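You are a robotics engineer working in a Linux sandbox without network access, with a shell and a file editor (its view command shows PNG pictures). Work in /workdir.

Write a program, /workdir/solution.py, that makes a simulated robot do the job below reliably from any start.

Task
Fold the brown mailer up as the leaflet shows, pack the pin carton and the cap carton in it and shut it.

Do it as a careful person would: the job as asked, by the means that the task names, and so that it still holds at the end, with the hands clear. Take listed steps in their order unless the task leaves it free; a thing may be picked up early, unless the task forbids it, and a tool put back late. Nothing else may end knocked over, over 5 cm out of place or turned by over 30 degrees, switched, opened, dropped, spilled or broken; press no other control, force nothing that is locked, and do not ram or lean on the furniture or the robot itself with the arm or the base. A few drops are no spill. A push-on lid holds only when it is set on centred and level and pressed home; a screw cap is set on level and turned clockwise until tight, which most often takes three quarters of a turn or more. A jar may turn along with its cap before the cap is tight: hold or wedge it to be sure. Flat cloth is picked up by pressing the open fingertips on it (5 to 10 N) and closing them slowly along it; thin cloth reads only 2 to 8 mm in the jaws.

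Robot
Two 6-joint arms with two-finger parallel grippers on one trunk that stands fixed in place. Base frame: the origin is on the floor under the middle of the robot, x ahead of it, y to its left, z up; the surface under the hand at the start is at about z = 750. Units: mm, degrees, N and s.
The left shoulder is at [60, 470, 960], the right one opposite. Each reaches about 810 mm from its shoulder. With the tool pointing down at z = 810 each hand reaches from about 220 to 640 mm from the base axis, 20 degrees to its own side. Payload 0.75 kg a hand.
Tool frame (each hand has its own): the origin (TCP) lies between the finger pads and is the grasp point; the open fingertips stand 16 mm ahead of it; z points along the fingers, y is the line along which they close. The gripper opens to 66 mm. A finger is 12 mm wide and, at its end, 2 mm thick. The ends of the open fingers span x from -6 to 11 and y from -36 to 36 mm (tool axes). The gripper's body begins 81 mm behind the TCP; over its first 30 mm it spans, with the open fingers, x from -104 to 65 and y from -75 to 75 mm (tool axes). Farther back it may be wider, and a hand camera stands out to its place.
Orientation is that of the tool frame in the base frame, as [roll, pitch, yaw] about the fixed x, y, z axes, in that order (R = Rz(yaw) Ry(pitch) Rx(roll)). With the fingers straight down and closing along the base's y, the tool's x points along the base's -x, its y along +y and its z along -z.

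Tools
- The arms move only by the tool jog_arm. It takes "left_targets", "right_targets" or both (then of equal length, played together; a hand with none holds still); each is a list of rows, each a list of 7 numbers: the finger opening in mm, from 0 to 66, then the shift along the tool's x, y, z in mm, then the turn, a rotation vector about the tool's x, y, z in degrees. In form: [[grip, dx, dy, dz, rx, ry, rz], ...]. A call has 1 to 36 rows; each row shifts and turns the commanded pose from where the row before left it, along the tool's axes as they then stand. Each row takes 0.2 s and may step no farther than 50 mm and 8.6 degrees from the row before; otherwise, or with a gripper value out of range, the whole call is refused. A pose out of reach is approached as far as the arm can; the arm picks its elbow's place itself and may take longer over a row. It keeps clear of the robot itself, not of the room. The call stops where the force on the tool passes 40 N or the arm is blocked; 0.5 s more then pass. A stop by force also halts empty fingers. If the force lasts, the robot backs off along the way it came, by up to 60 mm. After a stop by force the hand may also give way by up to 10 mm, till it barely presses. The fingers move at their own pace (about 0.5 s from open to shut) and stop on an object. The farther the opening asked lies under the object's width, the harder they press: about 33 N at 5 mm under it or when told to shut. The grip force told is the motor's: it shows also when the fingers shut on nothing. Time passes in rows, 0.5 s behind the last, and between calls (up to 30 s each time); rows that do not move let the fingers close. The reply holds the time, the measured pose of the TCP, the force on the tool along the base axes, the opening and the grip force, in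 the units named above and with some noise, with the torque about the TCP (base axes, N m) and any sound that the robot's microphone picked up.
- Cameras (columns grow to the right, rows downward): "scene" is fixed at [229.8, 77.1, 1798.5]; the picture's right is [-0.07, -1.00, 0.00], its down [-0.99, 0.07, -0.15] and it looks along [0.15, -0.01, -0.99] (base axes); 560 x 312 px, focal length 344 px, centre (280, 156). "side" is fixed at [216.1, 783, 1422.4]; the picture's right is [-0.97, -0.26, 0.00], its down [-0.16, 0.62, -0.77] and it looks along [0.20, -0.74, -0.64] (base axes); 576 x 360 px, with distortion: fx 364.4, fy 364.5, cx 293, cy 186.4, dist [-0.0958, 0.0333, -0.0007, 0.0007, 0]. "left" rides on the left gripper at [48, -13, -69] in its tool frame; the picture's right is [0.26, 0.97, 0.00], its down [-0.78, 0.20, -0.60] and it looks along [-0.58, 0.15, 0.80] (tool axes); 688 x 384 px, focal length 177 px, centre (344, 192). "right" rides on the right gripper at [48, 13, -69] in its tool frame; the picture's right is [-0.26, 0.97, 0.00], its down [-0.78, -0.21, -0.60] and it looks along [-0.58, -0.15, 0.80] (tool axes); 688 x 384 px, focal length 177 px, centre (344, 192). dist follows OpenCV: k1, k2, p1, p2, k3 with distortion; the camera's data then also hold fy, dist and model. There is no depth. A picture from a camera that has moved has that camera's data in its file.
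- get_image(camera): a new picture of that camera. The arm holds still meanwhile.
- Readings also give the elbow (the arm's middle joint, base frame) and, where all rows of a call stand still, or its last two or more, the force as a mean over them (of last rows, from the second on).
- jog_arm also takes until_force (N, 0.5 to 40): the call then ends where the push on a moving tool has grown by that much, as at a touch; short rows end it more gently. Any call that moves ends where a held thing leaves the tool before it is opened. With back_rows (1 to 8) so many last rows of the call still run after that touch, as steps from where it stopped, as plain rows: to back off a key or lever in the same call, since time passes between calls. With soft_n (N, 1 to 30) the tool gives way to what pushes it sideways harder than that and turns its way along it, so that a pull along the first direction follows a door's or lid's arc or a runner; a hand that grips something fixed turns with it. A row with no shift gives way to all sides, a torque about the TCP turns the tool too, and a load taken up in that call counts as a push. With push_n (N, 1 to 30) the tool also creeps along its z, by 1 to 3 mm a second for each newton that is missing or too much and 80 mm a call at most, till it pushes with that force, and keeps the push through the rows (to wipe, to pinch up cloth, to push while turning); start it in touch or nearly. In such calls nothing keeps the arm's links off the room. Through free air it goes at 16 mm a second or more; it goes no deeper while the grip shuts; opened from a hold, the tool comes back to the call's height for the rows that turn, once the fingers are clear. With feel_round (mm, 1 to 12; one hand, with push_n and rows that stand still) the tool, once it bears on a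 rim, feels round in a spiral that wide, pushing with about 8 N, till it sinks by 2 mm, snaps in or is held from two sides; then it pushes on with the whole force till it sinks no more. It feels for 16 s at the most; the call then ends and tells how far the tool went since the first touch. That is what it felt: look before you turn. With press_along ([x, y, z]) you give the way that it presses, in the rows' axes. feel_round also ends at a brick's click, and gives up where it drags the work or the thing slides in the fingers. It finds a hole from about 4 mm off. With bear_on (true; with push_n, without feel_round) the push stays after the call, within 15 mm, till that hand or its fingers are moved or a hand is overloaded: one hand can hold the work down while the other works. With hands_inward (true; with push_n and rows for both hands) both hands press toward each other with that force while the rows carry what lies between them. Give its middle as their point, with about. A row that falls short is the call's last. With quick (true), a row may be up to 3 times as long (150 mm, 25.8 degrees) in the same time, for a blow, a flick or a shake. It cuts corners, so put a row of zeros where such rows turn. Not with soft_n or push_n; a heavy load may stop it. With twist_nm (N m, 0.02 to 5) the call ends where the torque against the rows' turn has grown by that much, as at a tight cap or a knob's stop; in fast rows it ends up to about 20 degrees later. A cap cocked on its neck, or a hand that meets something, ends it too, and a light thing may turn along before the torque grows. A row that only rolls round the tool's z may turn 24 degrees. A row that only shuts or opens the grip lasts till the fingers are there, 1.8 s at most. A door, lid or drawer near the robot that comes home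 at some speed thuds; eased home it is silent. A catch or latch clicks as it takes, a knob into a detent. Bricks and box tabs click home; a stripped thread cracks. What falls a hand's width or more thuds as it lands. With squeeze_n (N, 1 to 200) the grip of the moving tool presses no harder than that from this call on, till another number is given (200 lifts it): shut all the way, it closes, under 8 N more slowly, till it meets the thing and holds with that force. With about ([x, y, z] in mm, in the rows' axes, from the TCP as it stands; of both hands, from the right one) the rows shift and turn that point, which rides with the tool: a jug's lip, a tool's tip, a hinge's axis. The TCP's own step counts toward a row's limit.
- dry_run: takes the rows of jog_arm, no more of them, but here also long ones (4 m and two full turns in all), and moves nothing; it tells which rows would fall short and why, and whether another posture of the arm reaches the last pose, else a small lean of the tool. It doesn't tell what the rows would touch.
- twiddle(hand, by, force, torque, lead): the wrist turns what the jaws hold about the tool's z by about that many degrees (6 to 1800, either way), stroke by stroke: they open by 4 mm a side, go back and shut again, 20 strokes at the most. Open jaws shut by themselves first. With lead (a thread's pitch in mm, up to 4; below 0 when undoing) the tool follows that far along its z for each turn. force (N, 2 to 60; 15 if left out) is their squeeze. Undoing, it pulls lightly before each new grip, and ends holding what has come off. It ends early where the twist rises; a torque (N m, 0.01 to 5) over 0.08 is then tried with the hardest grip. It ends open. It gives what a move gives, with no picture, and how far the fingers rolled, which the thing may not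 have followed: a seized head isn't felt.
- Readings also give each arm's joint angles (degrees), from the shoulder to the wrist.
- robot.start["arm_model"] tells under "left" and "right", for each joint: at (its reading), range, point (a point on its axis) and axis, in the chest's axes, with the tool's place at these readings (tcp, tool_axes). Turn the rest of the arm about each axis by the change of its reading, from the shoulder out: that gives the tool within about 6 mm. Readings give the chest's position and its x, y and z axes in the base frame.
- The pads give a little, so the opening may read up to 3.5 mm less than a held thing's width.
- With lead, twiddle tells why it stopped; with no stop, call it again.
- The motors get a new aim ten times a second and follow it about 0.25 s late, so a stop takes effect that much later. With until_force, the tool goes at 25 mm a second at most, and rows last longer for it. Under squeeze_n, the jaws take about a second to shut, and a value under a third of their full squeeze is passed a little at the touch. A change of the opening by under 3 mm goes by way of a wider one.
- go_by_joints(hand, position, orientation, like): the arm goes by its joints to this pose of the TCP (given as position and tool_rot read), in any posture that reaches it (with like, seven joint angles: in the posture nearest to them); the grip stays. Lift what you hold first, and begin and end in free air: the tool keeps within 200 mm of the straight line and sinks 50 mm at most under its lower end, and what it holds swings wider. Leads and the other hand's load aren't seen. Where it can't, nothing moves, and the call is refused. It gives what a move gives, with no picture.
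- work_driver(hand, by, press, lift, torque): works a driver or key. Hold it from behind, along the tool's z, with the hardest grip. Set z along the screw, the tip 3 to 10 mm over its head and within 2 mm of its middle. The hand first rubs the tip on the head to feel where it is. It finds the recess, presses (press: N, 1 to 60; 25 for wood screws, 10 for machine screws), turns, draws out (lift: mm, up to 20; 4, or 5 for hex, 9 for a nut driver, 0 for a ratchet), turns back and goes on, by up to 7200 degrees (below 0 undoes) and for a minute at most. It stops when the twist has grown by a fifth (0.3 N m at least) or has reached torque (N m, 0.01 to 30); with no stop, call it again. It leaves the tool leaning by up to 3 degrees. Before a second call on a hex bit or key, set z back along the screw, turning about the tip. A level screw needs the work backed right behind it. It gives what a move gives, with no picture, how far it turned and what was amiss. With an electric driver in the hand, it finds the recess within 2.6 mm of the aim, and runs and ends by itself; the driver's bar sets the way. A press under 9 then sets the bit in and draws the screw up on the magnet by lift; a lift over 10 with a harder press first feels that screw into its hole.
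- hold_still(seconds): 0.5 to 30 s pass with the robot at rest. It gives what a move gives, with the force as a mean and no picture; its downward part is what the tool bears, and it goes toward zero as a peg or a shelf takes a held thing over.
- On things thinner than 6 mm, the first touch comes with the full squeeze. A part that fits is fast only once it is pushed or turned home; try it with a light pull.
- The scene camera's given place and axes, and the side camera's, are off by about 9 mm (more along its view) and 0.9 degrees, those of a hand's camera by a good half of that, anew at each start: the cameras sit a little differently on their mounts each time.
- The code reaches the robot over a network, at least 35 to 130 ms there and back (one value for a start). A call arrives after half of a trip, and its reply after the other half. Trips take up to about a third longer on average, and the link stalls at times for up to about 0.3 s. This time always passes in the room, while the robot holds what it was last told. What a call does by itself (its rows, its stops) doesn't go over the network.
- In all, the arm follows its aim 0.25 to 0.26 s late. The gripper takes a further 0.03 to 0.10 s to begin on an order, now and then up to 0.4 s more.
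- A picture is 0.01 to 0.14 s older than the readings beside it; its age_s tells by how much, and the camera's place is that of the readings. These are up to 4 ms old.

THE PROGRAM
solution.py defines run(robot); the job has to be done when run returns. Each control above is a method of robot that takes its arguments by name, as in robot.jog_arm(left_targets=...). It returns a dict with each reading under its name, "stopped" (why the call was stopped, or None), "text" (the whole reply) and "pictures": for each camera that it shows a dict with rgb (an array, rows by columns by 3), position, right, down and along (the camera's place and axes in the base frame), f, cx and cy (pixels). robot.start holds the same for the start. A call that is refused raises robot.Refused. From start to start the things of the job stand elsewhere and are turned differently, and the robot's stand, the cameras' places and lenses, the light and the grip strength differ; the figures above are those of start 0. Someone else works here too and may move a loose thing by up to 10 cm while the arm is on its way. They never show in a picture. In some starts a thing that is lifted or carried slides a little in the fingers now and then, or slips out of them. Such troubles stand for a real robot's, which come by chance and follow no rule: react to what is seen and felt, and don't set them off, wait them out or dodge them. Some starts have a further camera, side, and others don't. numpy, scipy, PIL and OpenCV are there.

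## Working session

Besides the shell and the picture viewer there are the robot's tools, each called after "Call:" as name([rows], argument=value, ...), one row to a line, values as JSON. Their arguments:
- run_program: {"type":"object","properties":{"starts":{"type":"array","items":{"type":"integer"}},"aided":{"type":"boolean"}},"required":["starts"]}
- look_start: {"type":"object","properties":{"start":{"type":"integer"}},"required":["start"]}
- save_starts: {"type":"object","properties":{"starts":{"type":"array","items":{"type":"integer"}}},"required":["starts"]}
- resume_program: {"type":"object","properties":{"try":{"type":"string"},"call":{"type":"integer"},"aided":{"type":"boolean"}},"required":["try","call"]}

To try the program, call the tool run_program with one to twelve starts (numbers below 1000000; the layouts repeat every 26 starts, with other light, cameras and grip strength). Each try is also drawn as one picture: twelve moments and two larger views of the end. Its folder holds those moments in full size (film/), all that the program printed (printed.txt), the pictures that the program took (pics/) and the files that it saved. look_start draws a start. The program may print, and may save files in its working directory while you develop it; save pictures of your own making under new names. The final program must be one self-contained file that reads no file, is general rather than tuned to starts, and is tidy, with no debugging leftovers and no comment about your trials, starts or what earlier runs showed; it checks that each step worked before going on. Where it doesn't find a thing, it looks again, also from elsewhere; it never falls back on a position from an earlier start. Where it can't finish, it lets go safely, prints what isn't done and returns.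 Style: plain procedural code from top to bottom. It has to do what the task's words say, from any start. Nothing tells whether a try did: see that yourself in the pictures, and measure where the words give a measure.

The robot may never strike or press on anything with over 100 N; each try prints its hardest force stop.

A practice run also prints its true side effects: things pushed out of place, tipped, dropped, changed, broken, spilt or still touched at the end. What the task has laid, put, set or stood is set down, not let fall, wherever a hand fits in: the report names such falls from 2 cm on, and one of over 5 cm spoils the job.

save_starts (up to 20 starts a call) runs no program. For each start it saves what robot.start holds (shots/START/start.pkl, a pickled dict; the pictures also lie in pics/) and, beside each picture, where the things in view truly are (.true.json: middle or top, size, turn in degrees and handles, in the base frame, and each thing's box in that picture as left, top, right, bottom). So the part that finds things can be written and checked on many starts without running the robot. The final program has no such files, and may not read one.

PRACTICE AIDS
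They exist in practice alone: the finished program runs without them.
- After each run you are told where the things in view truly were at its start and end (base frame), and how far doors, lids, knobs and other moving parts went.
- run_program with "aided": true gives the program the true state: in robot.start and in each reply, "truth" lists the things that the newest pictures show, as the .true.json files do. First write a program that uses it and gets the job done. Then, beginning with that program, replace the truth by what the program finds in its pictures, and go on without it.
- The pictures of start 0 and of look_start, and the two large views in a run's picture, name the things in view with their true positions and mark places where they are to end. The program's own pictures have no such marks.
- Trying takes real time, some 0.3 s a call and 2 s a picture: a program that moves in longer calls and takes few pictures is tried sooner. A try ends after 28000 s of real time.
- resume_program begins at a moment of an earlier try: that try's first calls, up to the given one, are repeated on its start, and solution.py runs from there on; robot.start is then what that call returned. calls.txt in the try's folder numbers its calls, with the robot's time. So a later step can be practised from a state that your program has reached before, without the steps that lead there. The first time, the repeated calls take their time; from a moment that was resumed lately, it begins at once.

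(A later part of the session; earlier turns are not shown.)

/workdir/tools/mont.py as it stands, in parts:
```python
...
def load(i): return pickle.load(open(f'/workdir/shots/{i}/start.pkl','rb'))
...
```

```bash
cd /workdir; for r in 043 050 054 056 058; do echo "#### $r"; sed -n '/^def trial/,$p' runs/${r}_start5/solution.py; cut -c1-150 runs/${r}_start5/printed.txt | head -60; done | head -330
```

```text
#### 043
def trial(robot):
    resume_pic(robot,42,136); retruth(); STATE['angles'].update({'back wall':76,'front wall':88})
    move('right',[way((-100,0,110)),way((-60,-200,130))],pace=40); rest('right')
    let_go('left',70); rest('left'); pin_side('left'); retruth(); mark('pinside')
    press_back_wall('right')
    let_go('left',70); rest('left'); pin_floor('left'); retruth(); mark('walls')
    jump('right',(-60,-240,130),own('right',90,47,195))
    fold_ear('right','front')
    fold_ear('right','back'); mark('ears')
    jump('right',(-22,-260,110),own('right',90,33,180))
    roll_side_wall('right'); pic('right')
    pause(3); tell('held','right');
    move('right',[way(grip=14),way(),way()]); tell('open14','right')
    move('right',[way(grip=50),way(),way()]); tell('open50','right')
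== mark pinside call 144
146 behind r(78 -68 45) e(-0.1 -1.7 -0.6) F(-3 -2 -0) [-2 0 2 y0] Lfe=-13 Rlidw=12 b=74
147 140 r(27 -70 37) e(7.2 -4.0 -2.3) F(3 2 2) [-3 0 2 y0] Lfe=-13 Lin=1 Rlidw=8 b=130
148 147 r(21 -70 32) e(9.7 -3.7 1.0) F(4 2 7) [-3 0 2 y0] Lbe=-4 Lfe=-13 Lin=1 Rbe=-4 Rfe=-13 Rlidw=8 b=138
150 back r(79 -201 95) e(1.2 -1.4 -3.0) F(2 1 -1) [-4 0 2 y0] Lbe=-1 Lfe=-13 Lin=1 Rbe=-1 Rlidw=9 f=88
== mark walls call 157
160 50 r(-35 -110 7) e(-1.6 -2.8 -4.5) F(-2 -2 0) [-2 0 1 y0] Lbe=-1 Lfe=-13 Rbe=-1 Rfe=42 b=81 f=90
161 100 r(-25 -89 8) e(-0.5 -3.4 -4.2) F(-3 -3 0) [-2 0 1 y0] Lbe=-1 Lfe=-13 Rbe=-1 Rfe=89 b=81 f=89
162 150 r(-23 -54 10) e(3.8 -2.4 -2.0) F(1 -1 -0) [-2 0 1 y0] Lbe=-1 Lfe=-13 Rbe=-1 Rfe=148 b=81 f=84
164 right front ear r(-28 -172 68) e(1.7 0.2 -3.6) F(1 1 -1) [-2 0 1 y0] Lbe=-1 Lfe=-13 Rbe=-1 Rfe=88 b=81 f=84
166 50 r(39 -111 8) e(5.7 -3.6 -3.4) F(2 -0 -1) [-2 0 1 y0] Lbe=-1 Lfe=-13 Rbe=44 Rfe=88 Rlidw=9 b=87 f=84
167 100 r(31 -90 9) e(6.4 -5.0 -2.3) F(1 -4 0) [-2 0 1 y0] Lbe=-1 Lfe=-13 Rbe=88 Rfe=88 Rlidw=61 b=82 f=84
168 150 r(27 -56 5) e(-0.2 -4.4 -6.2) F(-1 -1 -1) [-2 0 1 y0] Lbe=-1 Lfe=-13 Rbe=140 Rfe=88 Rlidw=35 b=70 f=84
170 right back ear r(30 -173 67) e(0.1 -1.1 -4.5) F(-1 -1 -1) [-2 0 1 y0] Lbe=-1 Lfe=-13 Rbe=83 Rlidw=35 b=67 f=83
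== mark ears call 170
174 down r(-22 -220 -1) e(0.4 -1.8 -1.6) F(-2 -2 5) [-2 0 1 y0] Lbe=-1 Lfe=-13 Rbe=83 Rfe=82 b=67 f=83
175 edge r(-22 -211 -1) e(0.4 -0.2 0.1) F(-2 -12 4) [-2 0 1 y0] Lbe=-1 Lfe=-13 Rbe=83 Rfe=82 b=67 f=83
177 peel r(-24 -193 42) e(-1.7 -1.5 -2.1) F(-2 -9 6) [-2 1 1 y-1] Lbe=-1 Lfe=-13 Rbe=83 Rfe=82 Rin=39 Rtop=8 b=67 f=83
179 set r(-21 -214 43) e(0.6 -0.8 -3.4) F(0 -1 -1) [-2 1 1 y-1] Lbe=-1 Lfe=-13 Rbe=83 Rfe=82 Rin=18 b=67 f=83
180 low r(-12 -223 4) e(-2.1 -0.9 -3.0) F(-2 -1 -0) [-1 1 1 y-1] Lbe=-1 Lfe=-13 Rin=18 b=67 f=83
== mark lowright call 180
182 over r(4 -52 69) e(3.7 -0.2 2.3) F(-0 -2 3) [-1 1 1 y0] Lfe=-13 Rbe=96 Rfe=102 Rin=39 Rlidw=35 Rout=92 Rtop=45 b=67 f=82
183 comb r(4 -54 56) e(3.5 0.4 2.5) F(0 -1 2) [-1 1 1 y0] Lfe=-13 Rbe=96 Rfe=90 Rin=46 Rlidw=35 Rout=90 Rtop=63 b=67 f=82
184 lost r(6 -75 40) e(4.4 -0.5 4.2) F(-0 0 1) g33.5 [-1 1 1 y0] Lfe=-13 Rbe=88 Rfe=89 Rin=70 Rlidw=35 Rout=88 Rtop=63 b=67 f=82
186 comb r(6 -62 45) e(5.8 -1.9 4.0) F(3 -0 1) [0 1 1 y0] Lfe=-13 Rbe=89 Rfe=89 Rin=74 Rlidw=35 Rout=88 Rtop=63 b=67 f=82
187 lost r(8 -77 36) e(7.2 0.6 7.3) F(1 1 2) g25.8 [0 1 1 y0] Lfe=-13 Rbe=89 Rfe=89 Rin=91 Rlidw=35 Rout=88 Rtop=58 b=67 f=82
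190 comb r(7 -67 36) e(6.9 -1.3 5.5) F(1 -1 2) [0 0 1 y-1] Lfe=-13 Rbe=89 Rfe=89 Rin=100 Rlidw=35 Rout=89 Rtop=55 b=67 f=82
191 comb r(7 -71 33) e(7.0 2.0 9.8) F(-1 -3 7) g17.3 [-1 0 1 y-1] Lfe=-13 Rbe=89 Rfe=89 Rin=111 Rlidw=35 Rout=89 Rtop=53 b=67 f=82
== mark comb call 191
192 pinch r(7 -84 31) e(7.4 1.2 15.2) F(-2 -5 15) g8.3 [0 1 1 y-1] Lfe=-13 Rbe=90 Rfe=90 Rin=123 Rlidw=35 Rout=90 Rtop=55 b=67 f=82
193 pic right  [0 1 1 y-1] Lfe=-13 Rbe=90 Rfe=90 Rin=123 Rlidw=35 Rout=90 Rtop=55 b=67 f=82
194 held r(8 -84 31) e(7.5 1.5 15.1) F(-1 -4 14) g8.2 [0 1 1 y-1] Lfe=-13 Rbe=90 Rfe=90 Rin=123 Rlidw=35 Rout=90 Rtop=56 b=66 f=82
195 open14 r(5 -83 25) e(5.0 2.3 9.2) F(-1 -1 9) g16.1 [-1 -1 1 y-1] Lfe=-13 Rbe=90 Rfe=90 Rin=122 Rlidw=35 Rout=90 Rtop=46 b=66 f=82
196 open50 r(0 -84 17) e(0.2 0.8 1.1) F(0 -1 -0) [-1 -2 1 y-1] Lfe=-13 Rbe=89 Rfe=89 Rin=107 Rlidw=35 Rout=89 Rtop=47 b=66 f=82
#### 050
def trial(robot):
    resume(robot,44,'walls'); retruth(); STATE['angles']['back wall']=85
    rest('right'); let_go('left',70); rest('left'); retruth(); mark('walls'); clamp_front_wall('right',86); retruth()
    fold_ear('left','back'); retruth(); fold_ear('left','front'); straighten_front_wall('right')
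    prop_back_wall('left'); retruth(); mark('ears')
    if ang('left back ear') < 70 and ang('left back ear') > -100: return
    jump('left',(-22,260,110),own('left',90,33,180))
    roll_side_wall('left')
    R=turn([0,-28,0])@own('left',90,5,180)
    move('left',[way((0,81,33),R,22)],pace=4); tell('fork','left')
    for g,z in ((12,31),(0,31),(0,25),(0,21)):
        move('left',[way((0,84,z),R),way(grip=g),way(),way()],pace=20); tell('g%d z%d'%(g,z),'left')
    move('left',[way(grip=50),way(),way()]); tell('open50','left')
== mark walls call 153
157 clamp r(-53 -27 23) e(-0.0 -1.4 -1.6) F(0 -2 1) g1.8 [-3 0 2 y0] Lbe=-11 Lfe=-13 Rbe=-11 Rlidw=14 b=86 f=86
158 press r(-55 -27 22) e(-1.6 -1.8 -2.0) F(0 1 11) g1.8 [-5 1 2 y1] Lbe=-11 Lfe=-13 Rbe=-11 Rlidw=14 b=85 f=85
161 38 l(42 116 16) e(3.8 3.8 -2.4) F(1 1 -2) [-2 0 3 y0 t2] Lbe=29 Lfe=-13 Ltop=-1 Rbe=-11 b=86 f=87
162 94 l(29 93 19) e(3.7 4.7 -1.4) F(0 2 0) [-2 0 2 y0] Lbe=80 Lfe=-13 Ltop=-1 Rbe=-11 b=86 f=85
163 150 l(27 55 15) e(-2.2 0.7 -1.7) F(-0 0 0) [-2 0 2 y0] Lbe=144 Lfe=-13 Ltop=-1 Rbe=-11 b=80 f=85
165 left back ear l(30 224 119) e(-0.6 -0.5 -2.1) F(1 0 -1) [-2 -1 2 y0] Lbe=85 Lfe=-13 Ltop=-1 Rbe=-11 Rlidw=14 b=78 f=85
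168 38 l(-42 112 14) e(-4.1 0.2 -2.0) F(-2 2 0) [-2 0 1 y0] Lbe=85 Lfe=36 Ltop=-1 Rbe=-11 b=78 f=85
169 94 l(-25 90 14) e(-0.9 2.3 -2.7) F(-3 3 -0) [-2 0 1 y0] Lbe=85 Lfe=82 Ltop=-1 Rbe=-11 b=78 f=85
170 150 l(-27 57 14) e(2.3 2.9 -2.0) F(1 -0 -1) [-2 0 2 y0] Lbe=85 Lfe=146 Ltop=-1 Rbe=-11 b=78 f=85
172 left front ear l(-30 224 115) e(0.3 -0.5 -1.5) F(2 -1 0) [-2 0 2 y0] Lbe=85 Lfe=86 Rbe=-10 Rlidw=14 b=78 f=85
176 prop l(48 101 120) e(0.8 0.6 -1.5) F(0 -0 -1) [-2 0 2 y1] Lbe=85 Lfe=86 Llidw=1 Rbe=-10 Rlidw=14 b=93 f=90
178 nudged l(96 211 113) e(1.5 1.5 -0.7) F(4 -0 -1) [-2 0 2 y1] Lbe=85 Lfe=86 Llidw=1 Rbe=-10 Rlidw=14 b=87 f=89
== mark ears call 178
182 down l(-22 219 3) e(-0.2 0.6 1.6) F(-1 1 5) [-2 0 2 y0] Lbe=85 Lfe=86 Rbe=-10 Rlidw=14 b=87 f=89
183 edge l(-24 208 3) e(-2.0 -2.5 0.4) F(-1 10 0) [-2 -2 1 y0] Lbe=85 Lfe=86 Rbe=-10 Rlidw=14 b=87 f=90
185 peel l(-34 179 46) e(-11.5 -12.5 -1.5) F(0 1 -0) [-2 -2 2 y0] Lbe=85 Lfe=86 Llidw=1 Rbe=-10 b=87 f=90
187 set l(-21 213 47) e(0.8 -0.6 -0.0) F(-0 -0 -0) [-2 -2 2 y0] Lbe=85 Lfe=86 Llidw=1 Rbe=-10 b=87 f=90
188 low l(-12 224 6) e(-2.5 1.7 -0.8) F(-3 -0 0) [-2 -2 2 y0] Lbe=85 Lfe=86 Rbe=-10 Rlidw=14 b=87 f=90
== mark lowleft call 188
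190 over l(-1 52 65) e(-1.2 0.7 -1.3) F(-1 -0 -0) [1 -5 2 y-2] Lbe=85 Lfe=86 Lin=26 Llidw=1 Ltop=-2 Rbe=-10 b=86 f=89
191 comb l(-0 55 53) e(-0.0 0.5 -0.5) F(0 -1 0) [1 -5 2 y-2] Lbe=85 Lfe=86 Lin=26 Llidw=1 Ltop=-2 Rbe=-10 b=86 f=89
192 comb l(-1 61 41) e(-1.2 1.3 -0.2) F(-0 1 -1) [1 -5 2 y-2] Lbe=85 Lfe=86 Lin=26 Llidw=1 Ltop=-2 Rbe=-10 b=86 f=89
193 comb l(0 67 34) e(0.1 -0.1 0.7) F(0 -1 0) [1 -5 2 y-2] Lbe=85 Lfe=86 Lin=26 Llidw=1 Ltop=-2 Rbe=-10 b=86 f=89
== mark comb call 193
194 fork l(-1 81 32) e(-1.0 0.4 -0.9) F(-1 1 -1) [1 -5 2 y-2] Lbe=85 Lfe=86 Lin=26 Llidw=1 Ltop=-2 Rbe=-10 b=86 f=89
195 g12 z31 l(-1 83 31) e(-0.8 -1.0 0.1) F(-1 0 0) [1 -5 2 y-2] Lbe=85 Lfe=86 Lin=26 Llidw=1 Ltop=-2 Rbe=-10 b=86 f=89
196 g0 z31 l(-2 80 31) e(-2.1 -3.7 0.1) F(1 -3 0) g2.4 [1 -4 2 y-2] Lbe=85 Lfe=88 Lin=26 Llidw=1 Ltop=-2 Rbe=-10 b=86 f=89
197 g0 z25 l(-2 79 31) e(-1.7 -4.6 5.8) F(-2 1 4) g2.4 [1 -4 1 y-2] Lbe=85 Lfe=90 Lin=26 Llidw=1 Ltop=-1 Rbe=-10 b=86 f=90
198 g0 z21 l(-1 79 29) e(-0.7 -5.4 8.3) F(-2 2 8) g2.4 [1 -4 2 y-2] Lbe=85 Lfe=91 Lin=26 Llidw=1 Ltop=-1 Rbe=-10 b=86 f=91
199 open50 l(-1 84 20) e(-0.6 -0.1 -0.9) F(-0 0 0) [1 -4 2 y-1] Lbe=85 Lfe=86 Lin=26 Llidw=1 Ltop=-1 Rbe=-10 b=86 f=90
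#### 054
def trial(robot):
    resume_pic(robot,53,206)
    h='left'
    R=turn([0,-28,0]) @ tilted(0,0)
    move(h,[way((0,85,24),R,30),way((0,85,75)),way((-25,130,130))],pace=15); tell('out',h)
    STATE['angles'].update({'left outer wall': 90, 'left wall top': 85, 'left inner wall': 95})
    release_front_wall('right'); rest('right'); retruth(); tell('free')
    clamp_front_wall('left',89)
    STATE['angles']['back wall']=86
    fold_ear('right','back'); fold_ear('right','front'); mark('ears')
    jump('right',(-22,-260,110),own('right',90,33,180))
    roll_side_wall('right')
    rest('right'); release_front_wall('left'); rest('left'); retruth(); tell('built'); mark('built')
    pic('scene')
207 out l(-26 129 130) e(-1.3 -1.3 -0.2) F(1 -2 -0) [-2 -2 2 y1] Lfe=89 Lin=97 Llidw=1 Lout=90 Ltop=82 Rbe=-10 Rfe=-13 b=86 f=89
209 free [-2 0 1 y0] Lfe=89 Lin=97 Llidw=1 Lout=90 Ltop=82 Rfe=-13 Rlidw=14 b=86 f=89
213 clamp l(-53 26 24) e(-1.4 0.0 0.1) F(0 0 -0) g1.7 [-3 1 1 y0] Lfe=89 Lin=97 Llidw=1 Lout=90 Ltop=82 Rbe=-10 Rfe=-13 Rlidw=14 b=86 f=89
214 press l(-53 26 24) e(-1.5 0.2 -0.0) F(1 -4 14) g1.8 [-3 0 3 y-1] Lfe=89 Lin=97 Llidw=1 Lout=90 Ltop=82 Rbe=-10 Rfe=-13 Rlidw=14 b=86 f=89
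217 38 r(42 -116 15) e(3.5 -3.9 -3.0) F(0 -1 -2) [-3 1 3 y-1 t2] Lfe=89 Lin=97 Lout=90 Ltop=82 Rbe=31 Rfe=-13 Rlidw=14 b=86 f=89
218 94 r(26 -94 16) e(1.6 -5.7 -4.1) F(1 -2 -0) [-3 1 3 y-1 t2] Lfe=89 Lin=97 Lout=90 Ltop=82 Rbe=81 Rfe=-13 Rlidw=14 b=86 f=89
219 150 r(27 -57 14) e(-2.2 -2.7 -2.4) F(-1 -1 0) [-3 1 3 y-1] Lfe=89 Lin=97 Lout=90 Ltop=82 Rbe=146 Rfe=-13 Rlidw=14 b=86 f=89
221 right back ear r(31 -225 119) e(0.2 -1.2 -1.7) F(1 0 -1) [-3 1 3 y-1] Lfe=89 Lin=97 Llidw=1 Lout=90 Ltop=82 Rbe=87 Rfe=-13 Rlidw=14 b=86 f=89
224 38 r(-41 -114 12) e(-3.9 -2.3 -3.1) F(-2 -1 1) [-3 1 2 y-1] Lfe=89 Lin=97 Lout=90 Ltop=82 Rbe=87 Rfe=35 Rlidw=14 b=86 f=89
225 94 r(-25 -92 12) e(-1.5 -3.7 -2.9) F(-2 -2 0) [-3 1 2 y-2] Lfe=89 Lin=97 Lout=90 Ltop=82 Rbe=87 Rfe=78 Rlidw=14 b=86 f=89
226 150 r(-26 -58 13) e(2.0 -4.0 -2.2) F(-1 -2 0) [-3 2 3 y-2] Lfe=89 Lin=97 Lout=90 Ltop=82 Rbe=87 Rfe=143 Rlidw=14 b=86 f=89
228 right front ear r(-29 -224 113) e(0.5 -0.1 -2.0) F(2 1 -0) [-3 2 2 y-2] Lfe=89 Lin=97 Llidw=1 Lout=90 Ltop=82 Rbe=87 Rfe=84 b=86 f=89
== mark ears call 228
232 down r(-26 -220 -0) e(-0.0 -0.4 -0.6) F(1 1 -0) [-3 2 2 y-2] Lfe=89 Lin=97 Lout=90 Ltop=82 Rbe=87 Rfe=84 b=86 f=89
233 edge r(-29 -209 -1) e(-3.0 2.2 -0.3) F(-0 -9 1) [-3 2 2 y-2] Lfe=89 Lin=97 Lout=90 Ltop=82 Rbe=87 Rfe=84 b=86 f=89
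234 lift r(-29 -208 1) e(-3.0 0.4 -2.8) F(1 -8 -0) [-3 2 2 y-2] Lfe=89 Lin=97 Lout=90 Ltop=82 Rbe=87 Rfe=84 Rout=1 b=86 f=89
235 peel 5.1 r(-34 -185 41) e(-7.6 4.6 -2.8) F(-1 -2 -2) [-3 3 2 y-2] Lfe=89 Lin=97 Lout=90 Ltop=82 Rbe=87 Rfe=84 Rin=10 Rlidw=14 Rout=18 Rtop=10 b=86
237 set r(-25 -213 45) e(0.7 0.1 -0.7) F(2 0 -0) [-3 3 2 y-2] Lfe=89 Lin=97 Lout=90 Ltop=82 Rbe=87 Rfe=84 Rlidw=14 Rout=3 b=86 f=89
240 down r(-25 -222 -1) e(1.2 -1.9 -0.9) F(2 1 2) [-3 3 2 y-2] Lfe=89 Lin=97 Lout=90 Ltop=82 Rbe=87 Rfe=84 Rout=3 b=86 f=89
241 edge r(-31 -205 -0) e(-5.0 6.3 0.2) F(1 -4 2) [-3 3 2 y-2] Lfe=89 Lin=97 Lout=90 Ltop=82 Rbe=87 Rfe=84 Rout=3 b=86 f=89
242 lift r(-33 -199 1) e(-7.0 6.2 -2.0) F(1 -2 0) [-3 3 2 y-2] Lfe=89 Lin=97 Lout=90 Ltop=82 Rbe=87 Rfe=84 Rout=7 b=86 f=89
243 peel 6.3 r(-34 -179 40) e(-7.5 6.1 -3.0) F(-0 -1 -2) [-3 3 2 y-2] Lfe=89 Lin=97 Lout=90 Ltop=82 Rbe=87 Rfe=84 Rin=8 Rlidw=14 Rout=21 Rtop=9 b=86 f
245 set r(-25 -213 45) e(1.3 0.3 -1.2) F(1 1 -1) [-3 3 2 y-2] Lfe=89 Lin=97 Lout=90 Ltop=82 Rbe=87 Rfe=84 Rlidw=14 Rout=6 b=86 f=89
246 low r(-11 -223 7) e(-0.9 -1.2 -0.4) F(-2 -1 1) [-3 3 2 y-2] Lfe=89 Lin=97 Lout=90 Ltop=82 Rbe=87 Rfe=84 Rout=6 b=86 f=89
== mark lowright call 246
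248 over r(3 -54 69) e(3.0 -1.8 1.9) F(-1 -1 2) [-1 5 1 y-1] Lfe=89 Lin=97 Lout=90 Ltop=82 Rbe=89 Rfe=90 Rin=15 Rlidw=14 Rout=90 Rtop=66 b=82 f=88
249 comb r(3 -54 57) e(2.7 0.2 2.9) F(1 -0 3) [-1 5 2 y-1] Lfe=89 Lin=97 Lout=90 Ltop=82 Rbe=89 Rfe=89 Rin=20 Rlidw=14 Rout=89 Rtop=88 b=82 f=88
250 comb r(2 -56 46) e(1.9 3.7 4.5) F(0 1 3) g33.2 [-1 5 1 y-1] Lfe=89 Lin=97 Lout=90 Ltop=82 Rbe=89 Rfe=89 Rin=43 Rlidw=14 Rout=88 Rtop=89 b=83 f=88
251 lost r(3 -75 35) e(2.3 4.0 3.4) F(0 2 0) g24.9 [-1 4 2 y-1] Lfe=89 Lin=97 Lout=90 Ltop=82 Rbe=89 Rfe=89 Rin=63 Rlidw=14 Rout=89 Rtop=88 b=83 f=88
254 comb r(2 -68 36) e(1.6 -0.7 2.8) F(0 -1 0) [-1 3 2 y-3] Lfe=89 Lin=97 Lout=90 Ltop=82 Rbe=90 Rfe=89 Rin=72 Rlidw=14 Rout=89 Rtop=90 b=83 f=88
256 pinch r(2 -80 27) e(1.8 -2.9 3.4) F(-1 -4 2) g8.2 [0 4 1 y-2] Lfe=89 Lin=97 Lout=90 Ltop=82 Rbe=90 Rfe=90 Rin=112 Rlidw=14 Rout=90 Rtop=68 b=83 f=
257 out r(2 -80 28) e(1.7 2.9 3.9) F(2 4 1) g8.8 [0 4 2 y-2] Lfe=89 Lin=97 Lout=90 Ltop=82 Rbe=90 Rfe=90 Rin=117 Rlidw=14 Rout=90 Rtop=63 b=83 f=88
258 in r(1 -81 27) e(1.1 3.3 3.4) F(1 2 1) g9.4 [0 4 2 y-2] Lfe=89 Lin=97 Lout=90 Ltop=82 Rbe=90 Rfe=90 Rin=104 Rlidw=14 Rout=90 Rtop=76 b=83 f=88
259 out r(1 -80 28) e(1.3 3.4 4.3) F(1 4 1) g10.9 [0 4 2 y-2] Lfe=89 Lin=97 Lout=90 Ltop=82 Rbe=90 Rfe=90 Rin=120 Rlidw=14 Rout=90 Rtop=57 b=83 f=88
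   # 260 heard: click
260 in r(1 -82 27) e(1.1 2.7 2.9) F(1 1 -0) g10.2 [0 4 2 y-2] Lfe=89 Lin=97 Lout=90 Ltop=82 Rbe=90 Rfe=90 Rin=98 Rlidw=14 Rout=90 Rtop=82 b=83 f=88
261 locked r(-24 -131 129) e(1.3 -1.3 -1.2) F(1 -0 -0) [0 4 2 y-2] Lfe=89 Lin=97 Lout=90 Ltop=82 Rbe=89 Rfe=90 Rin=105 Rlidw=14 Rout=90 Rtop=74 b=83 f
264 built [-2 0 1 y0] Lfe=89 Lout=90 Ltop=82 Rbe=89 Rfe=90 Rin=105 Rlidw=14 Rout=90 Rtop=74
== mark built call 264
265 pic scene  [-2 0 1 y0] Lfe=89 Lout=90 Ltop=82 Rbe=89 Rfe=90 Rin=105 Rlidw=14 Rout=90 Rtop=74
#### 056
def trial(robot):
    resume(robot,54,'built')
    DEV['hide']=('ear','outer','inner','top')
    STATE['angles'].update({'back wall':83,'lid':1,'right wing':13})
    for h,yaw in (('left',45),('right',-101)):
        pic('scene'); c,y=true_carton(h); y=yaw+(y-yaw+90)%180-90
        R=grasp_axes(y,12)
        jump(h,(*c,90),R,grip=66); pic(h)
        pick(h,c,R); pic(h); stow(h); rest(h); pic('scene'); cartons()
    retruth(); mark('packed')
265 pic scene  [-2 1 1 y0] Rlidw=14
267 pic left  [-2 1 1 y0] Rlidw=14
270 grasp l(-91 327 5) e(1.0 -0.6 0.9) F(1 1 2) g53.4 [-2 1 1 y0] Rlidw=14
271 lift l(-92 328 20) e(-1.0 0.3 -1.7) F(-0 -0 -3) g53.4 [-2 1 1 y0] Rlidw=14
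272 pic left  [-2 1 1 y0] Rlidw=14
273 above l(1 33 77) e(-1.3 1.7 -2.9) F(-2 0 -3) g53.4 [-2 1 1 y0] b=83 f=88
274 down l(3 28 7) e(1.2 1.9 3.2) F(-3 2 2) g53.4 [-3 2 1 y-1] Rlidw=14 b=83 f=88
275 open l(3 25 6) e(0.8 -0.5 1.7) F(1 -3 -1) [-4 1 1 y-2] Rlidw=14 b=83 f=88
277 out l(-30 150 129) e(0.3 -0.4 -1.1) F(1 -1 -0) [-4 2 1 y-2] b=83 f=88
279 pic scene  [-4 2 1 y-2] Rlidw=14
   pin(1 26 11) y180 t0 cap(37 -311 9) y80 t0
280 pic scene  [-4 2 1 y-2] Rlidw=14
282 pic right  [-4 2 1 y-2] Rlidw=14
285 grasp r(37 -311 5) e(0.1 -0.0 0.7) F(-1 -1 1) g43.8 [-4 2 1 y-2] Rlidw=14 b=83
286 lift r(37 -311 22) e(0.1 -0.4 -0.4) F(-0 -0 -1) g43.8 [-4 2 1 y-2] Rlidw=14 b=83
287 pic right  [-4 2 1 y-2] Rlidw=14 b=83
288 above r(1 -34 80) e(-1.2 1.4 -0.0) F(1 1 -0) g43.8 [-4 2 1 y-2] Rlidw=14 b=83 f=88
289 down r(4 -29 9) e(2.2 1.3 5.2) F(1 0 4) g43.8 [-4 4 1 y-2] Rlidw=14 b=83 f=88
290 open r(1 -29 5) e(-0.6 0.6 0.6) F(-0 0 -1) [-6 0 1 y0] Rlidw=14 b=83 f=88
292 out r(-29 -150 129) e(1.3 0.4 -0.7) F(1 2 -0) [-6 0 1 y0] Rlidw=14 b=83 f=88
294 pic scene  [-6 0 1 y0] Rlidw=14
   pin(2 46 11) y176 t0 cap(2 -28 12) y181 t0
== mark packed call 294
#### 058
def trial(robot):
    resume(robot,56,'packed')
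    DEV['hide']=('ear','outer','inner')
    clamp_side_wall('right')
    fold_tuck('left')
    fold_wing('left')
    release_side_wall('right'); retruth()
    clamp_side_wall('left')
    fold_wing('right')
    release_side_wall('left'); rest('left'); retruth(); mark('wings')
    STATE['angles']['back wall']=88
    h='right'
    p,R,g,_=straddle(h,-3,72,20,110)
    jump(h,p,R,grip=g); move(h,[straddle(h,-3,72,20)],pace=15); tell('round',h)
    for l,t in ((0,80),(10,98),(20,110),(40,110),(55,110),(70,110)):
        p,R,g,_=straddle(h,l,t)
        move(h,[way(p+np.interp(l,[0,40,67],[0,4,0])*UP,R,g)],pace=5); tell('%d %d'%(l,t),h)
    pic('side'); mark('in')
    fin=1 if (box_axes().T@STATE[h]['goal'][1])[0,1]>0 else -1
    def at(l,lean,g,push=None): return way(on_panel('lid',(178,-10),{**STATE['angles'],'lid':l+2}),turn([0,-lean,0])@own(h,90,0,90),g,push)
    move(h,[at(74,12,56)],fin,pace=4); tell('open',h,fin)
    move(h,[at(82,0,66)],fin,pace=4); tell('81',h,fin)
    move(h,[at(90,-5,66,-6*UP)],fin,pace=3); tell('90',h,fin)
    pause(8); tell('held',h,fin)
    move(h,[way(push=np.zeros(3)),way(where(h,fin)+20*UP)],fin,pace=2); tell('lift',h,fin)
    move(h,[way(where(h,fin)+120*UP)],fin); tell('end'); pic('side')
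298 press r(-5 -86 40) e(-0.6 -0.5 -0.5) F(5 3 15) g8.4 [-3 -1 1 y0] Ltop=82 Rlidw=14 Rtop=73 b=83 f=88
301 pinch l(71 55 193) e(-1.2 0.4 -0.7) F(2 -1 -0) g1.7 [-3 -1 1 y0] Ltop=82 Rlidw=14 Rtop=73 b=83 f=88
302 60 l(40 55 180) e(-2.8 -0.1 -0.1) F(-0 2 1) g1.8 [-2 -1 1 y-1] Ltop=82 Rlidw=14 Rtop=73 b=83 f=88 lid=3 tuck=57
303 125 l(39 55 145) e(-1.5 -0.3 0.2) F(-1 1 1) g1.7 [-2 -1 1 y-1] Ltop=82 Rlidw=14 Rtop=73 b=83 f=88 lid=2 tuck=123
305 tuck l(2 179 186) e(0.8 0.1 -1.1) F(1 -0 -2) [-2 -1 1 y-1] Ltop=82 Rlidw=14 Rtop=73 b=83 f=88 lid=1 tuck=72
308 forward l(16 108 112) e(6.4 5.7 0.3) F(4 1 -1) [-2 -1 1 y-1] Llidw=42 Ltop=82 Rlidw=14 Rtop=73 b=91 f=88
309 90 l(9 79 112) e(1.1 3.7 -0.3) F(0 1 -0) [-2 -1 1 y-1] Llidw=88 Ltop=82 Rlidw=14 Rtop=73 f=88 lid=2
310 round l(27 49 111) e(-0.8 1.8 -0.8) F(-1 1 0) [-2 -1 1 y-1] Llidw=137 Ltop=82 Rlidw=14 Rtop=73 f=88 lid=-3 tuck=72
311 peg l(35 48 111) e(-2.7 1.1 -1.1) F(-1 2 1) g21.9 [-2 -1 1 y-1] Llidw=147 Ltop=82 Rlidw=14 Rtop=73 f=88 tuck=72
313 wing l(16 200 111) e(-0.3 0.4 -0.8) F(0 -0 -0) [-2 -1 1 y-2] Llidw=87 Ltop=82 Rlidw=13 Rtop=73 b=88 f=88 tuck=72
319 press l(-6 85 42) e(-1.6 0.3 1.1) F(5 -1 15) g8.4 [-2 1 1 y0] Llidw=86 Ltop=82 Rlidw=13 Rtop=73 b=88 f=88 tuck=72
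323 forward r(18 -106 111) e(7.7 -4.5 -1.5) F(3 -1 -1) [-2 1 1 y1] Llidw=86 Ltop=82 Rlidw=48 Rtop=73 b=91 f=88
324 90 r(10 -78 109) e(2.1 -3.5 -2.5) F(0 -1 -1) [-2 2 1 y1] Llidw=86 Ltop=82 Rlidw=93 Rtop=73 f=88 lid=3
325 round r(26 -49 109) e(-1.7 -1.5 -2.7) F(-2 -2 0) [-2 2 1 y1] Llidw=86 Ltop=82 Rlidw=138 Rtop=73 f=88 lid=-2 tuck=72
326 peg r(39 -48 111) e(0.6 -0.6 -1.2) F(-2 -1 -0) [-1 2 2 y1] Llidw=86 Ltop=82 Rlidw=152 Rtop=73 f=88 tuck=72
328 wing r(17 -201 111) e(0.8 -0.8 -1.4) F(2 1 -1) [-1 2 1 y1] Llidw=86 Ltop=82 Rlidw=90 Rtop=73 b=89 f=88 tuck=72
== mark wings call 330
332 round r(44 -27 147) e(-0.3 -1.7 -2.7) F(0 0 0) [-2 0 1 y0] Llidw=86 Ltop=81 Rlidw=90 Rtop=73 b=89 f=88 tuck=72
333 0 80 r(40 -27 148) e(1.1 -2.3 0.5) F(-2 -1 1) [-3 0 1 y0] Llidw=86 Ltop=81 Rlidw=90 Rtop=73 b=89 f=88 lid=4 tuck=80
334 10 98 r(27 -26 141) e(2.7 -0.7 2.1) F(2 1 0) [-3 0 1 y0] Llidw=86 Ltop=81 Rlidw=90 Rtop=73 b=90 f=88 lid=8 tuck=100
335 20 110 r(15 -25 136) e(2.3 -0.1 4.8) F(1 3 1) [-13 -1 1 y-1] Llidw=86 Ltop=81 Rlidw=90 Rtop=73 b=91 f=88 lid=7 tuck=118
336 40 110 r(-3 -26 121) e(5.6 -0.7 5.8) F(-0 -0 2) [-23 0 1 y-3] Llidw=86 Ltop=81 Rlidw=90 Rtop=73 b=91 f=88 lid=12 tuck=132
337 55 110 r(-14 -25 104) e(5.5 -0.1 8.5) F(1 -2 2) g41.3 [-37 0 1 y-1] Llidw=86 Ltop=81 Rlidw=90 Rtop=73 b=91 f=88 lid=12 tuck=125
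338 lost r(-18 -28 82) e(7.2 -2.7 8.3) F(0 -1 1) [-55 2 1 y-3] Llidw=86 Ltop=81 Rlidw=90 Rtop=73 b=91 f=88 lid=14 tuck=85
341 70 110 r(-23 -25 76) e(2.5 -0.1 2.5) F(1 2 2) [-55 2 1 y-3] Llidw=86 Ltop=81 Rlidw=90 Rtop=73 b=91 f=88 lid=24 tuck=85
342 pic side  [-55 2 1 y-3] Llidw=86 Ltop=81 Rlidw=90 Rtop=73 b=91 f=88 lid=24 tuck=85
== mark in call 342
343 open r(-7 -13 81) e(3.7 -2.6 1.2) F(0 -0 0) [-57 4 1 y-4] Llidw=86 Ltop=81 Rlidw=90 Rtop=73 b=91 f=88 lid=11 tuck=80
344 81 r(-9 -13 75) e(4.4 -3.3 3.9) F(-1 -4 -0) [-60 4 1 y-5] Llidw=86 Ltop=81 Rlidw=90 Rtop=73 b=91 f=88 lid=10 tuck=78
345 90 r(-8 -12 69) e(6.4 -2.0 8.0) F(-2 -5 7) [-61 4 1 y-5] Llidw=86 Ltop=81 Rlidw=90 Rtop=73 b=91 f=88 lid=5 tuck=88
346 held r(-8 -12 69) e(6.4 -1.9 8.0) F(2 -1 9) [-61 4 1 y-5] Llidw=86 Ltop=81 Rlidw=90 Rtop=73 b=91 f=88 lid=5 tuck=88
347 lift r(-8 -11 89) e(-0.4 0.5 -0.5) F(3 4 -0) [-62 4 1 y-5] Llidw=86 Ltop=81 Rlidw=90 Rtop=73 b=91 f=88 lid=5 tuck=70
348 end [-62 4 1 y-5] Llidw=86 Ltop=81 Rlidw=90 Rtop=73 b=91 f=88 lid=6 tuck=62
349 pic side  [-62 4 1 y-5] Llidw=86 Ltop=81 Rlidw=90 Rtop=73 b=91 f=88 lid=6 tuck=62
```

```bash
cd /workdir; python3 - <<'E'
import pickle,glob,json
r,S=pickle.load(open('runs/056_start5/p294_scene.pkl','rb'))
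for t in r['truth']:
    if 'mailer ' not in t['name'] or 'goal' in t['name']: print(t)
print([t for t in r['truth'] if 'lid' in t['name']][0])
j=json.load(open(glob.glob('shots/0/pics/*scene.true.json')[0])); print(j.keys() if isinstance(j,dict) else '')
for t in (j['things'] if isinstance(j,dict) and 'things' in j else j):
    if 'mailer ' not in t['name'] or 'goal' in t['name']: print(t)
if isinstance(j,dict): print({k:v for k,v in j.items() if k!='things'})
E
```

```text
{'name': 'brown mailer', 'centre': [381.0, -1.0, 751.0], 'size': [176.0, 103.0, 3.0], 'yaw': -92.0, 'tilt': 0, 'foot_top_z': [750.0, 753.0]}
{'name': 'pin carton', 'centre': [391.0, 45.0, 761.0], 'size': [80.0, 54.0, 17.0], 'yaw': 174.0, 'tilt': 0, 'foot_top_z': [753.0, 770.0]}
{'name': 'cap carton', 'centre': [388.0, -29.0, 762.0], 'size': [66.0, 46.0, 18.0], 'yaw': 179.0, 'tilt': 0, 'foot_top_z': [753.0, 771.0]}
{'name': 'green plug', 'centre': [295.0, -505.0, 757.0], 'size': [14.0, 14.0, 54.0], 'yaw': -90.0, 'tilt': 90, 'foot_top_z': [750.0, 764.0]}
{'name': 'brown mailer right lid wing', 'centre': [438.0, -101.0, 860.0], 'handles': [[434.0, -121.0, 871.0]], 'moves': 'turns', 'axis': [-0.14, 0.01, -0.99], 'pivot': [443.0, -80.0, 858.0], 'now': 13.5, 'shut_open': [90.0, 0.0]}
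dict_keys(['time_s', 'things'])
{'name': 'brown mailer', 'centre': [386.0, 25.0, 751.0], 'size': [176.0, 103.0, 3.0], 'yaw': -61.0, 'tilt': 0, 'foot_top_z': [750.0, 753.0], 'box': [255, 133, 322, 191]}
{'name': 'pin carton', 'centre': [337.0, 367.0, 758.0], 'size': [80.0, 54.0, 17.0], 'yaw': -127.0, 'tilt': 0, 'foot_top_z': [750.0, 767.0], 'box': [159, 169, 192, 198]}
{'name': 'cap carton', 'centre': [389.0, -240.0, 759.0], 'size': [66.0, 46.0, 18.0], 'yaw': -34.0, 'tilt': 0, 'foot_top_z': [750.0, 768.0], 'box': [370, 142, 387, 160]}
{'time_s': 0.0}
```

```bash
cd /workdir; python3 - <<'E'
import pickle,cv2,numpy as np
best=None
ims=[]
for s in (3,20,9):
    st=pickle.load(open(f'shots/{s}/start.pkl','rb'))
    print(s,[k for k in st if k not in('pictures',)][:3])
import glob
print(glob.glob('view/*'))
E
```

```text
3 ['stopped', 'text', 't']
20 ['stopped', 'text', 't']
9 ['stopped', 'text', 't']
['view/scenes0.png', 'view/a.png', 'view/sides.png', 'view/scenes2.png', 'view/scenes1.png']
```

```bash
cd /workdir; grep -rhi "goal" start0/ runs/056*/ runs/003*/ --include=*.json --include=*.txt | cut -c1-300 | head; python3 - <<'E'
import pickle,glob
seen=set()
for f in sorted(glob.glob('/workdir/runs/*/log.pkl'))[:60:4]:
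    for e in pickle.load(open(f,'rb')):
        try: T=e[3].get('truth',[])
        except Exception: continue
        for t in T:
            if t['name'] not in seen:
                seen.add(t['name'])
                if 'goal' in t['name'] or 'goal' in str(t) : print(f,t)
                elif 'shut_open' in t: print(t['name'],t['shut_open'])
E
```

```text
brown mailer left inner wall [90.0, 0.0]
brown mailer right inner wall [90.0, 0.0]
brown mailer left wall top [90.0, 0.0]
brown mailer right wall top [90.0, 0.0]
brown mailer left outer wall [90.0, 0.0]
brown mailer left front ear [90.0, 0.0]
brown mailer right outer wall [90.0, 0.0]
brown mailer right back ear [90.0, 0.0]
brown mailer left back ear [90.0, 0.0]
brown mailer right front ear [90.0, 0.0]
brown mailer left lid wing [90.0, 0.0]
brown mailer lid [90.0, 0.0]
brown mailer back wall [90.0, 0.0]
brown mailer tuck flap [90.0, 0.0]
brown mailer right lid wing [90.0, 0.0]
brown mailer front wall [90.0, 0.0]
```

```bash
cd /workdir; for r in 042 044 033; do echo "#### $r"; sed -n '/^def trial/,$p' runs/${r}_start5/solution.py; cut -c1-130 runs/${r}_start5/printed.txt | grep -v " pic " | head -36; done; sed -n '/^def press_back_wall/,/^def fold_ear/p' runs/044_start5/solution.py | tail -9
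```

```text
#### 042
def trial(robot):
    resume(robot,34,'front'); retruth()
    crease=(-51.5,20)
    def at(angle,f=1,behind=0):
        lean, grip = (np.interp(angle, [5, 40, 70, 115], values) for values in ([18, 30, 38, 50], [66, 66, 55, 26]))
        return way(on_flap(crease, 180, 47, angle,behind), tilted(180, lean, -90), grip, swing(180, angle, 0, f))
    A=lambda: '%.1f'%ang('front wall')
    def look(): STATE['robot'].get_image(camera='right'); return A()
    move('right',[way((-95,20,85),tilted(180,38,-90),55),at(70,0,4)],1,pace=12); print('start',look())
    def cycle(to,f,secs):
        move('right',[at(a,f*a/to) for a in np.linspace(75,to,12)],1,pace=8); o=[look()]
        for s in secs: pause(s)
        o+=[look()]
        move('right',[at(a,0) for a in np.linspace(to-5,75,6)]+[at(70,0,4)],1,pace=12); o+=['->',look()]
        pause(10); print(to,f,secs,*o,look(),parts())
    cycle(93,1,[5])
    cycle(143,3,[30])
    cycle(143,6,[30,30,30])
    cycle(143,3,[1]); cycle(143,3,[1])
    pause(30);pause(30);print(look())
    cycle(93,1,[20])
start 81.1
93 1 [5] 98.3 98.3 -> 81.1 81.1 [-2 0 1 y0] b=76 f=81
143 3 [30] 142.3 142.3 -> 84.9 84.9 [-1 1 1 y0] Lfe=-6 Rfe=-6 b=76 f=85
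143 6 [30, 30, 30] 146.6 146.9 -> 87.8 87.8 [2 2 1 y1] Lfe=-13 Rfe=-13 b=76 f=88
143 3 [1] 143.6 143.7 -> 87.8 87.8 [2 2 1 y1] Lfe=-13 Rfe=-13 b=76 f=88
143 3 [1] 143.5 143.5 -> 87.8 87.8 [2 2 1 y1] Lfe=-13 Rfe=-13 b=76 f=88
87.7
93 1 [20] 96.0 96.2 -> 87.8 87.8 [2 2 1 y1] Lfe=-13 Rfe=-13 b=76 f=88
#### 044
def trial(robot):
    resume(robot,43,'pinside'); retruth()
    press_back_wall('right'); mark('walls')
    fold_ear('right','back'); fold_ear('right','front'); mark('rears')
    rest('right'); let_go('left',70); rest('left'); retruth(); pin_side('right')
    fold_ear('left','back'); fold_ear('left','front'); 
    rest('left'); let_go('right',70); rest('right'); retruth(); mark('ears'); pic('scene')
146 behind r(77 -66 46) e(-1.8 -0.0 -1.4) F(-4 -3 1) [-2 0 2 y0] Lfe=-13 Lin=2 Ltop=-1 Rlidw=13 b=76
147 140 r(18 -66 40) e(0.2 -0.2 -0.8) F(-1 -1 0) [-4 -1 2 y-1] Lfe=-13 Lin=2 Ltop=-2 Rfe=-13 Rlidw=14 b=133
148 147 r(12 -66 34) e(-0.1 -0.0 1.4) F(3 -0 12) [-5 -1 2 y-1] Lbe=-8 Lfe=-13 Lin=2 Ltop=-1 Rbe=-8 Rfe=-13 Rlidw=14 b=142
150 back r(80 -201 97) e(1.6 -0.8 -2.9) F(2 1 -0) [-5 -1 2 y-1] Lbe=-10 Lfe=-13 Lin=2 Ltop=-1 Rbe=-10 Rlidw=14 f=88
== mark walls call 150
153 48 r(42 -114 22) e(8.3 -5.4 -0.1) F(2 -1 1) [-4 -1 2 y-1] Lbe=-10 Lfe=-13 Lin=2 Ltop=-1 Rbe=29 Rfe=-13 Rlidw=14
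154 96 r(37 -101 19) e(14.0 -13.7 -1.7) F(2 -7 3) [-4 -1 2 y-1] Lbe=-10 Lfe=-13 Lin=2 Ltop=-2 Rbe=51 Rfe=-13 Rlidw=14 Rout=-2 Rtop
155 144 r(23 -60 11) e(-2.4 -2.8 -3.6) F(-1 -2 -0) [-5 -1 2 y-1] Lbe=-10 Lfe=-13 Lin=2 Ltop=-2 Rbe=142 Rfe=-13 Rlidw=14 Rtop=1 b=8
157 right back ear r(29 -185 64) e(0.3 -0.3 -2.3) F(1 2 -0) [-5 -1 2 y-1] Lbe=-10 Lfe=-13 Lin=2 Ltop=-2 Rbe=84 Rfe=-13 Rlidw=14 Rt
160 48 r(-33 -113 19) e(-0.1 -3.9 -3.7) F(-2 -3 1) [10 4 2 y4] Lbe=-10 Lfe=-13 Lin=2 Ltop=-2 Rbe=84 Rfe=18 Rtop=1 f=91
161 96 r(-28 -89 17) e(-4.7 -1.8 -3.9) F(-2 -2 0) [14 6 2 y6] Lbe=-10 Lfe=-13 Lin=2 Ltop=-2 Rbe=84 Rfe=17 Rout=-2 Rtop=1 f=103
162 144 r(-4 -79 13) e(21.4 -21.4 -1.5) F(-3 -20 12) [30 14 2 y12] Lbe=-10 Lfe=-13 Lin=2 Ltop=-2 Rbe=84 Rfe=10 Rtop=1 f=103
164 right front ear r(-27 -184 64) e(1.6 0.2 -2.1) F(2 1 -1) [31 14 2 y12] Lbe=-10 Lfe=-13 Lin=2 Ltop=-2 Rfe=4 Rtop=1 b=80 f=88
== mark rears call 164
174 48 l(61 130 26) e(27.6 20.9 3.7) F(3 11 6) [-2 0 2 y0] Lbe=3 Lfe=-13 Rbe=84 Rfe=4 Rlidw=14
175 96 l(74 128 24) e(51.2 40.5 3.1) F(5 18 7) [-2 -1 2 y0] Lbe=-14 Lfe=-13 Rbe=84 Rfe=4 Rlidw=14
TROUBLE the left hand was stopped: stopped in row 5 (left hand): the arm was blocked (hand on something outside); the commanded po
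176  [-2 -2 2 y0] Lbe=-11 Lfe=-13 Rbe=84 Rfe=4 Rlidw=14
#### 033
def trial(robot):
    resume(robot,31,'back'); STATE['angles'].update({'back wall': 82, 'right wing': 12}); rest('right')
    let_go('left', 20); pic('scene'); retruth()
    move('left', [way((0, 190, 60), own('left', 90, 44, 180), 0), way((20, 130, 35))])
    hold('left', (20, 76), own('left', 93, 46, 180), 14)
    slide('left',(375,0,STATE['box'][2])); pic('scene'); retruth(); tell('true')
    fold_front_wall(); pic('scene'); mark('front')
    if ang('front wall')<60: return
    retruth()
    move('right',[way((-90,-150,130))],pace=30); fold_ear('right','front'); fold_ear('right','back');  pic('scene'); mark('rears')
    move('right',[way((-70,-150,130))]); clamp_front_wall('right')
    let_go('left',100); pic('scene'); retruth(); fold_ear('left','front'); fold_ear('left','back'); pic('scene'); pic('side'); mark('ears')
58 slide l(-9 87 5) e(-2.7 2.0 2.1) F(-4 1 19) [-29 9 1 y0] Lfe=1 Ltop=1 b=80 lid=1
59 slide l(14 77 5) e(-3.8 -0.9 2.1) F(-8 2 17) [-7 -2 1 y-1] Lfe=1 b=77
60 slide l(14 77 5) e(-3.0 -0.8 2.6) F(-9 -1 18) [-6 -2 1 y-1] Lfe=1 b=77
62 slid l(20 81 5) e(2.8 2.8 2.6) F(2 -2 16) [0 1 1 y-1] Lfe=1 b=76
63 true [-2 0 1 y0] Lfe=1 b=76
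69 down r(-118 26 0) e(0.2 -1.7 -0.8) F(-1 -4 3) [-2 1 1 y0] Lfe=1 b=76
70 edge r(-111 27 -0) e(0.8 -1.3 -0.3) F(-8 -1 2) [-2 1 1 y0] Lfe=1 b=76
72 24 r(-106 24 17) e(-0.1 -4.4 -7.0) F(-8 -3 -3) [1 0 2 y2] b=76 f=16
73 44 r(-72 22 38) e(21.6 -6.1 0.1) F(-1 -1 0) [1 0 1 y2] b=76
74 140 r(-8 25 28) e(3.8 -2.8 -2.9) F(1 -1 -1) [1 0 1 y2] b=76
76 front r(-91 11 109) e(-1.0 1.2 -1.4) F(1 4 -1) [0 1 1 y3] Rlidw=9 b=76
== mark front call 78
    move(hand, [at(start, 190, 22, 30), at(start, 120, 20), at(start, 66, 14)], pace=25); tell('behind', hand)
    move(hand, [at(angle, force=angle / 100) for angle in range(int(start), 141, 6)], pace=6); tell('140', hand)
    move(hand, [way(where(hand) + swing(0, 140, 0, 10), push=swing(0, 158, 0, 11))], pace=3); tell('147', hand)
    pause(10)
    move(hand, [at(angle) for angle in range(140, 85, -6)] + [at(84, 66, 12), at(84, 130, 18), at(84, 200, 20, 50)], pace=15); tell('back', hand)
    STATE['angles']['back wall'] = 88


def fold_ear(hand, end):
```

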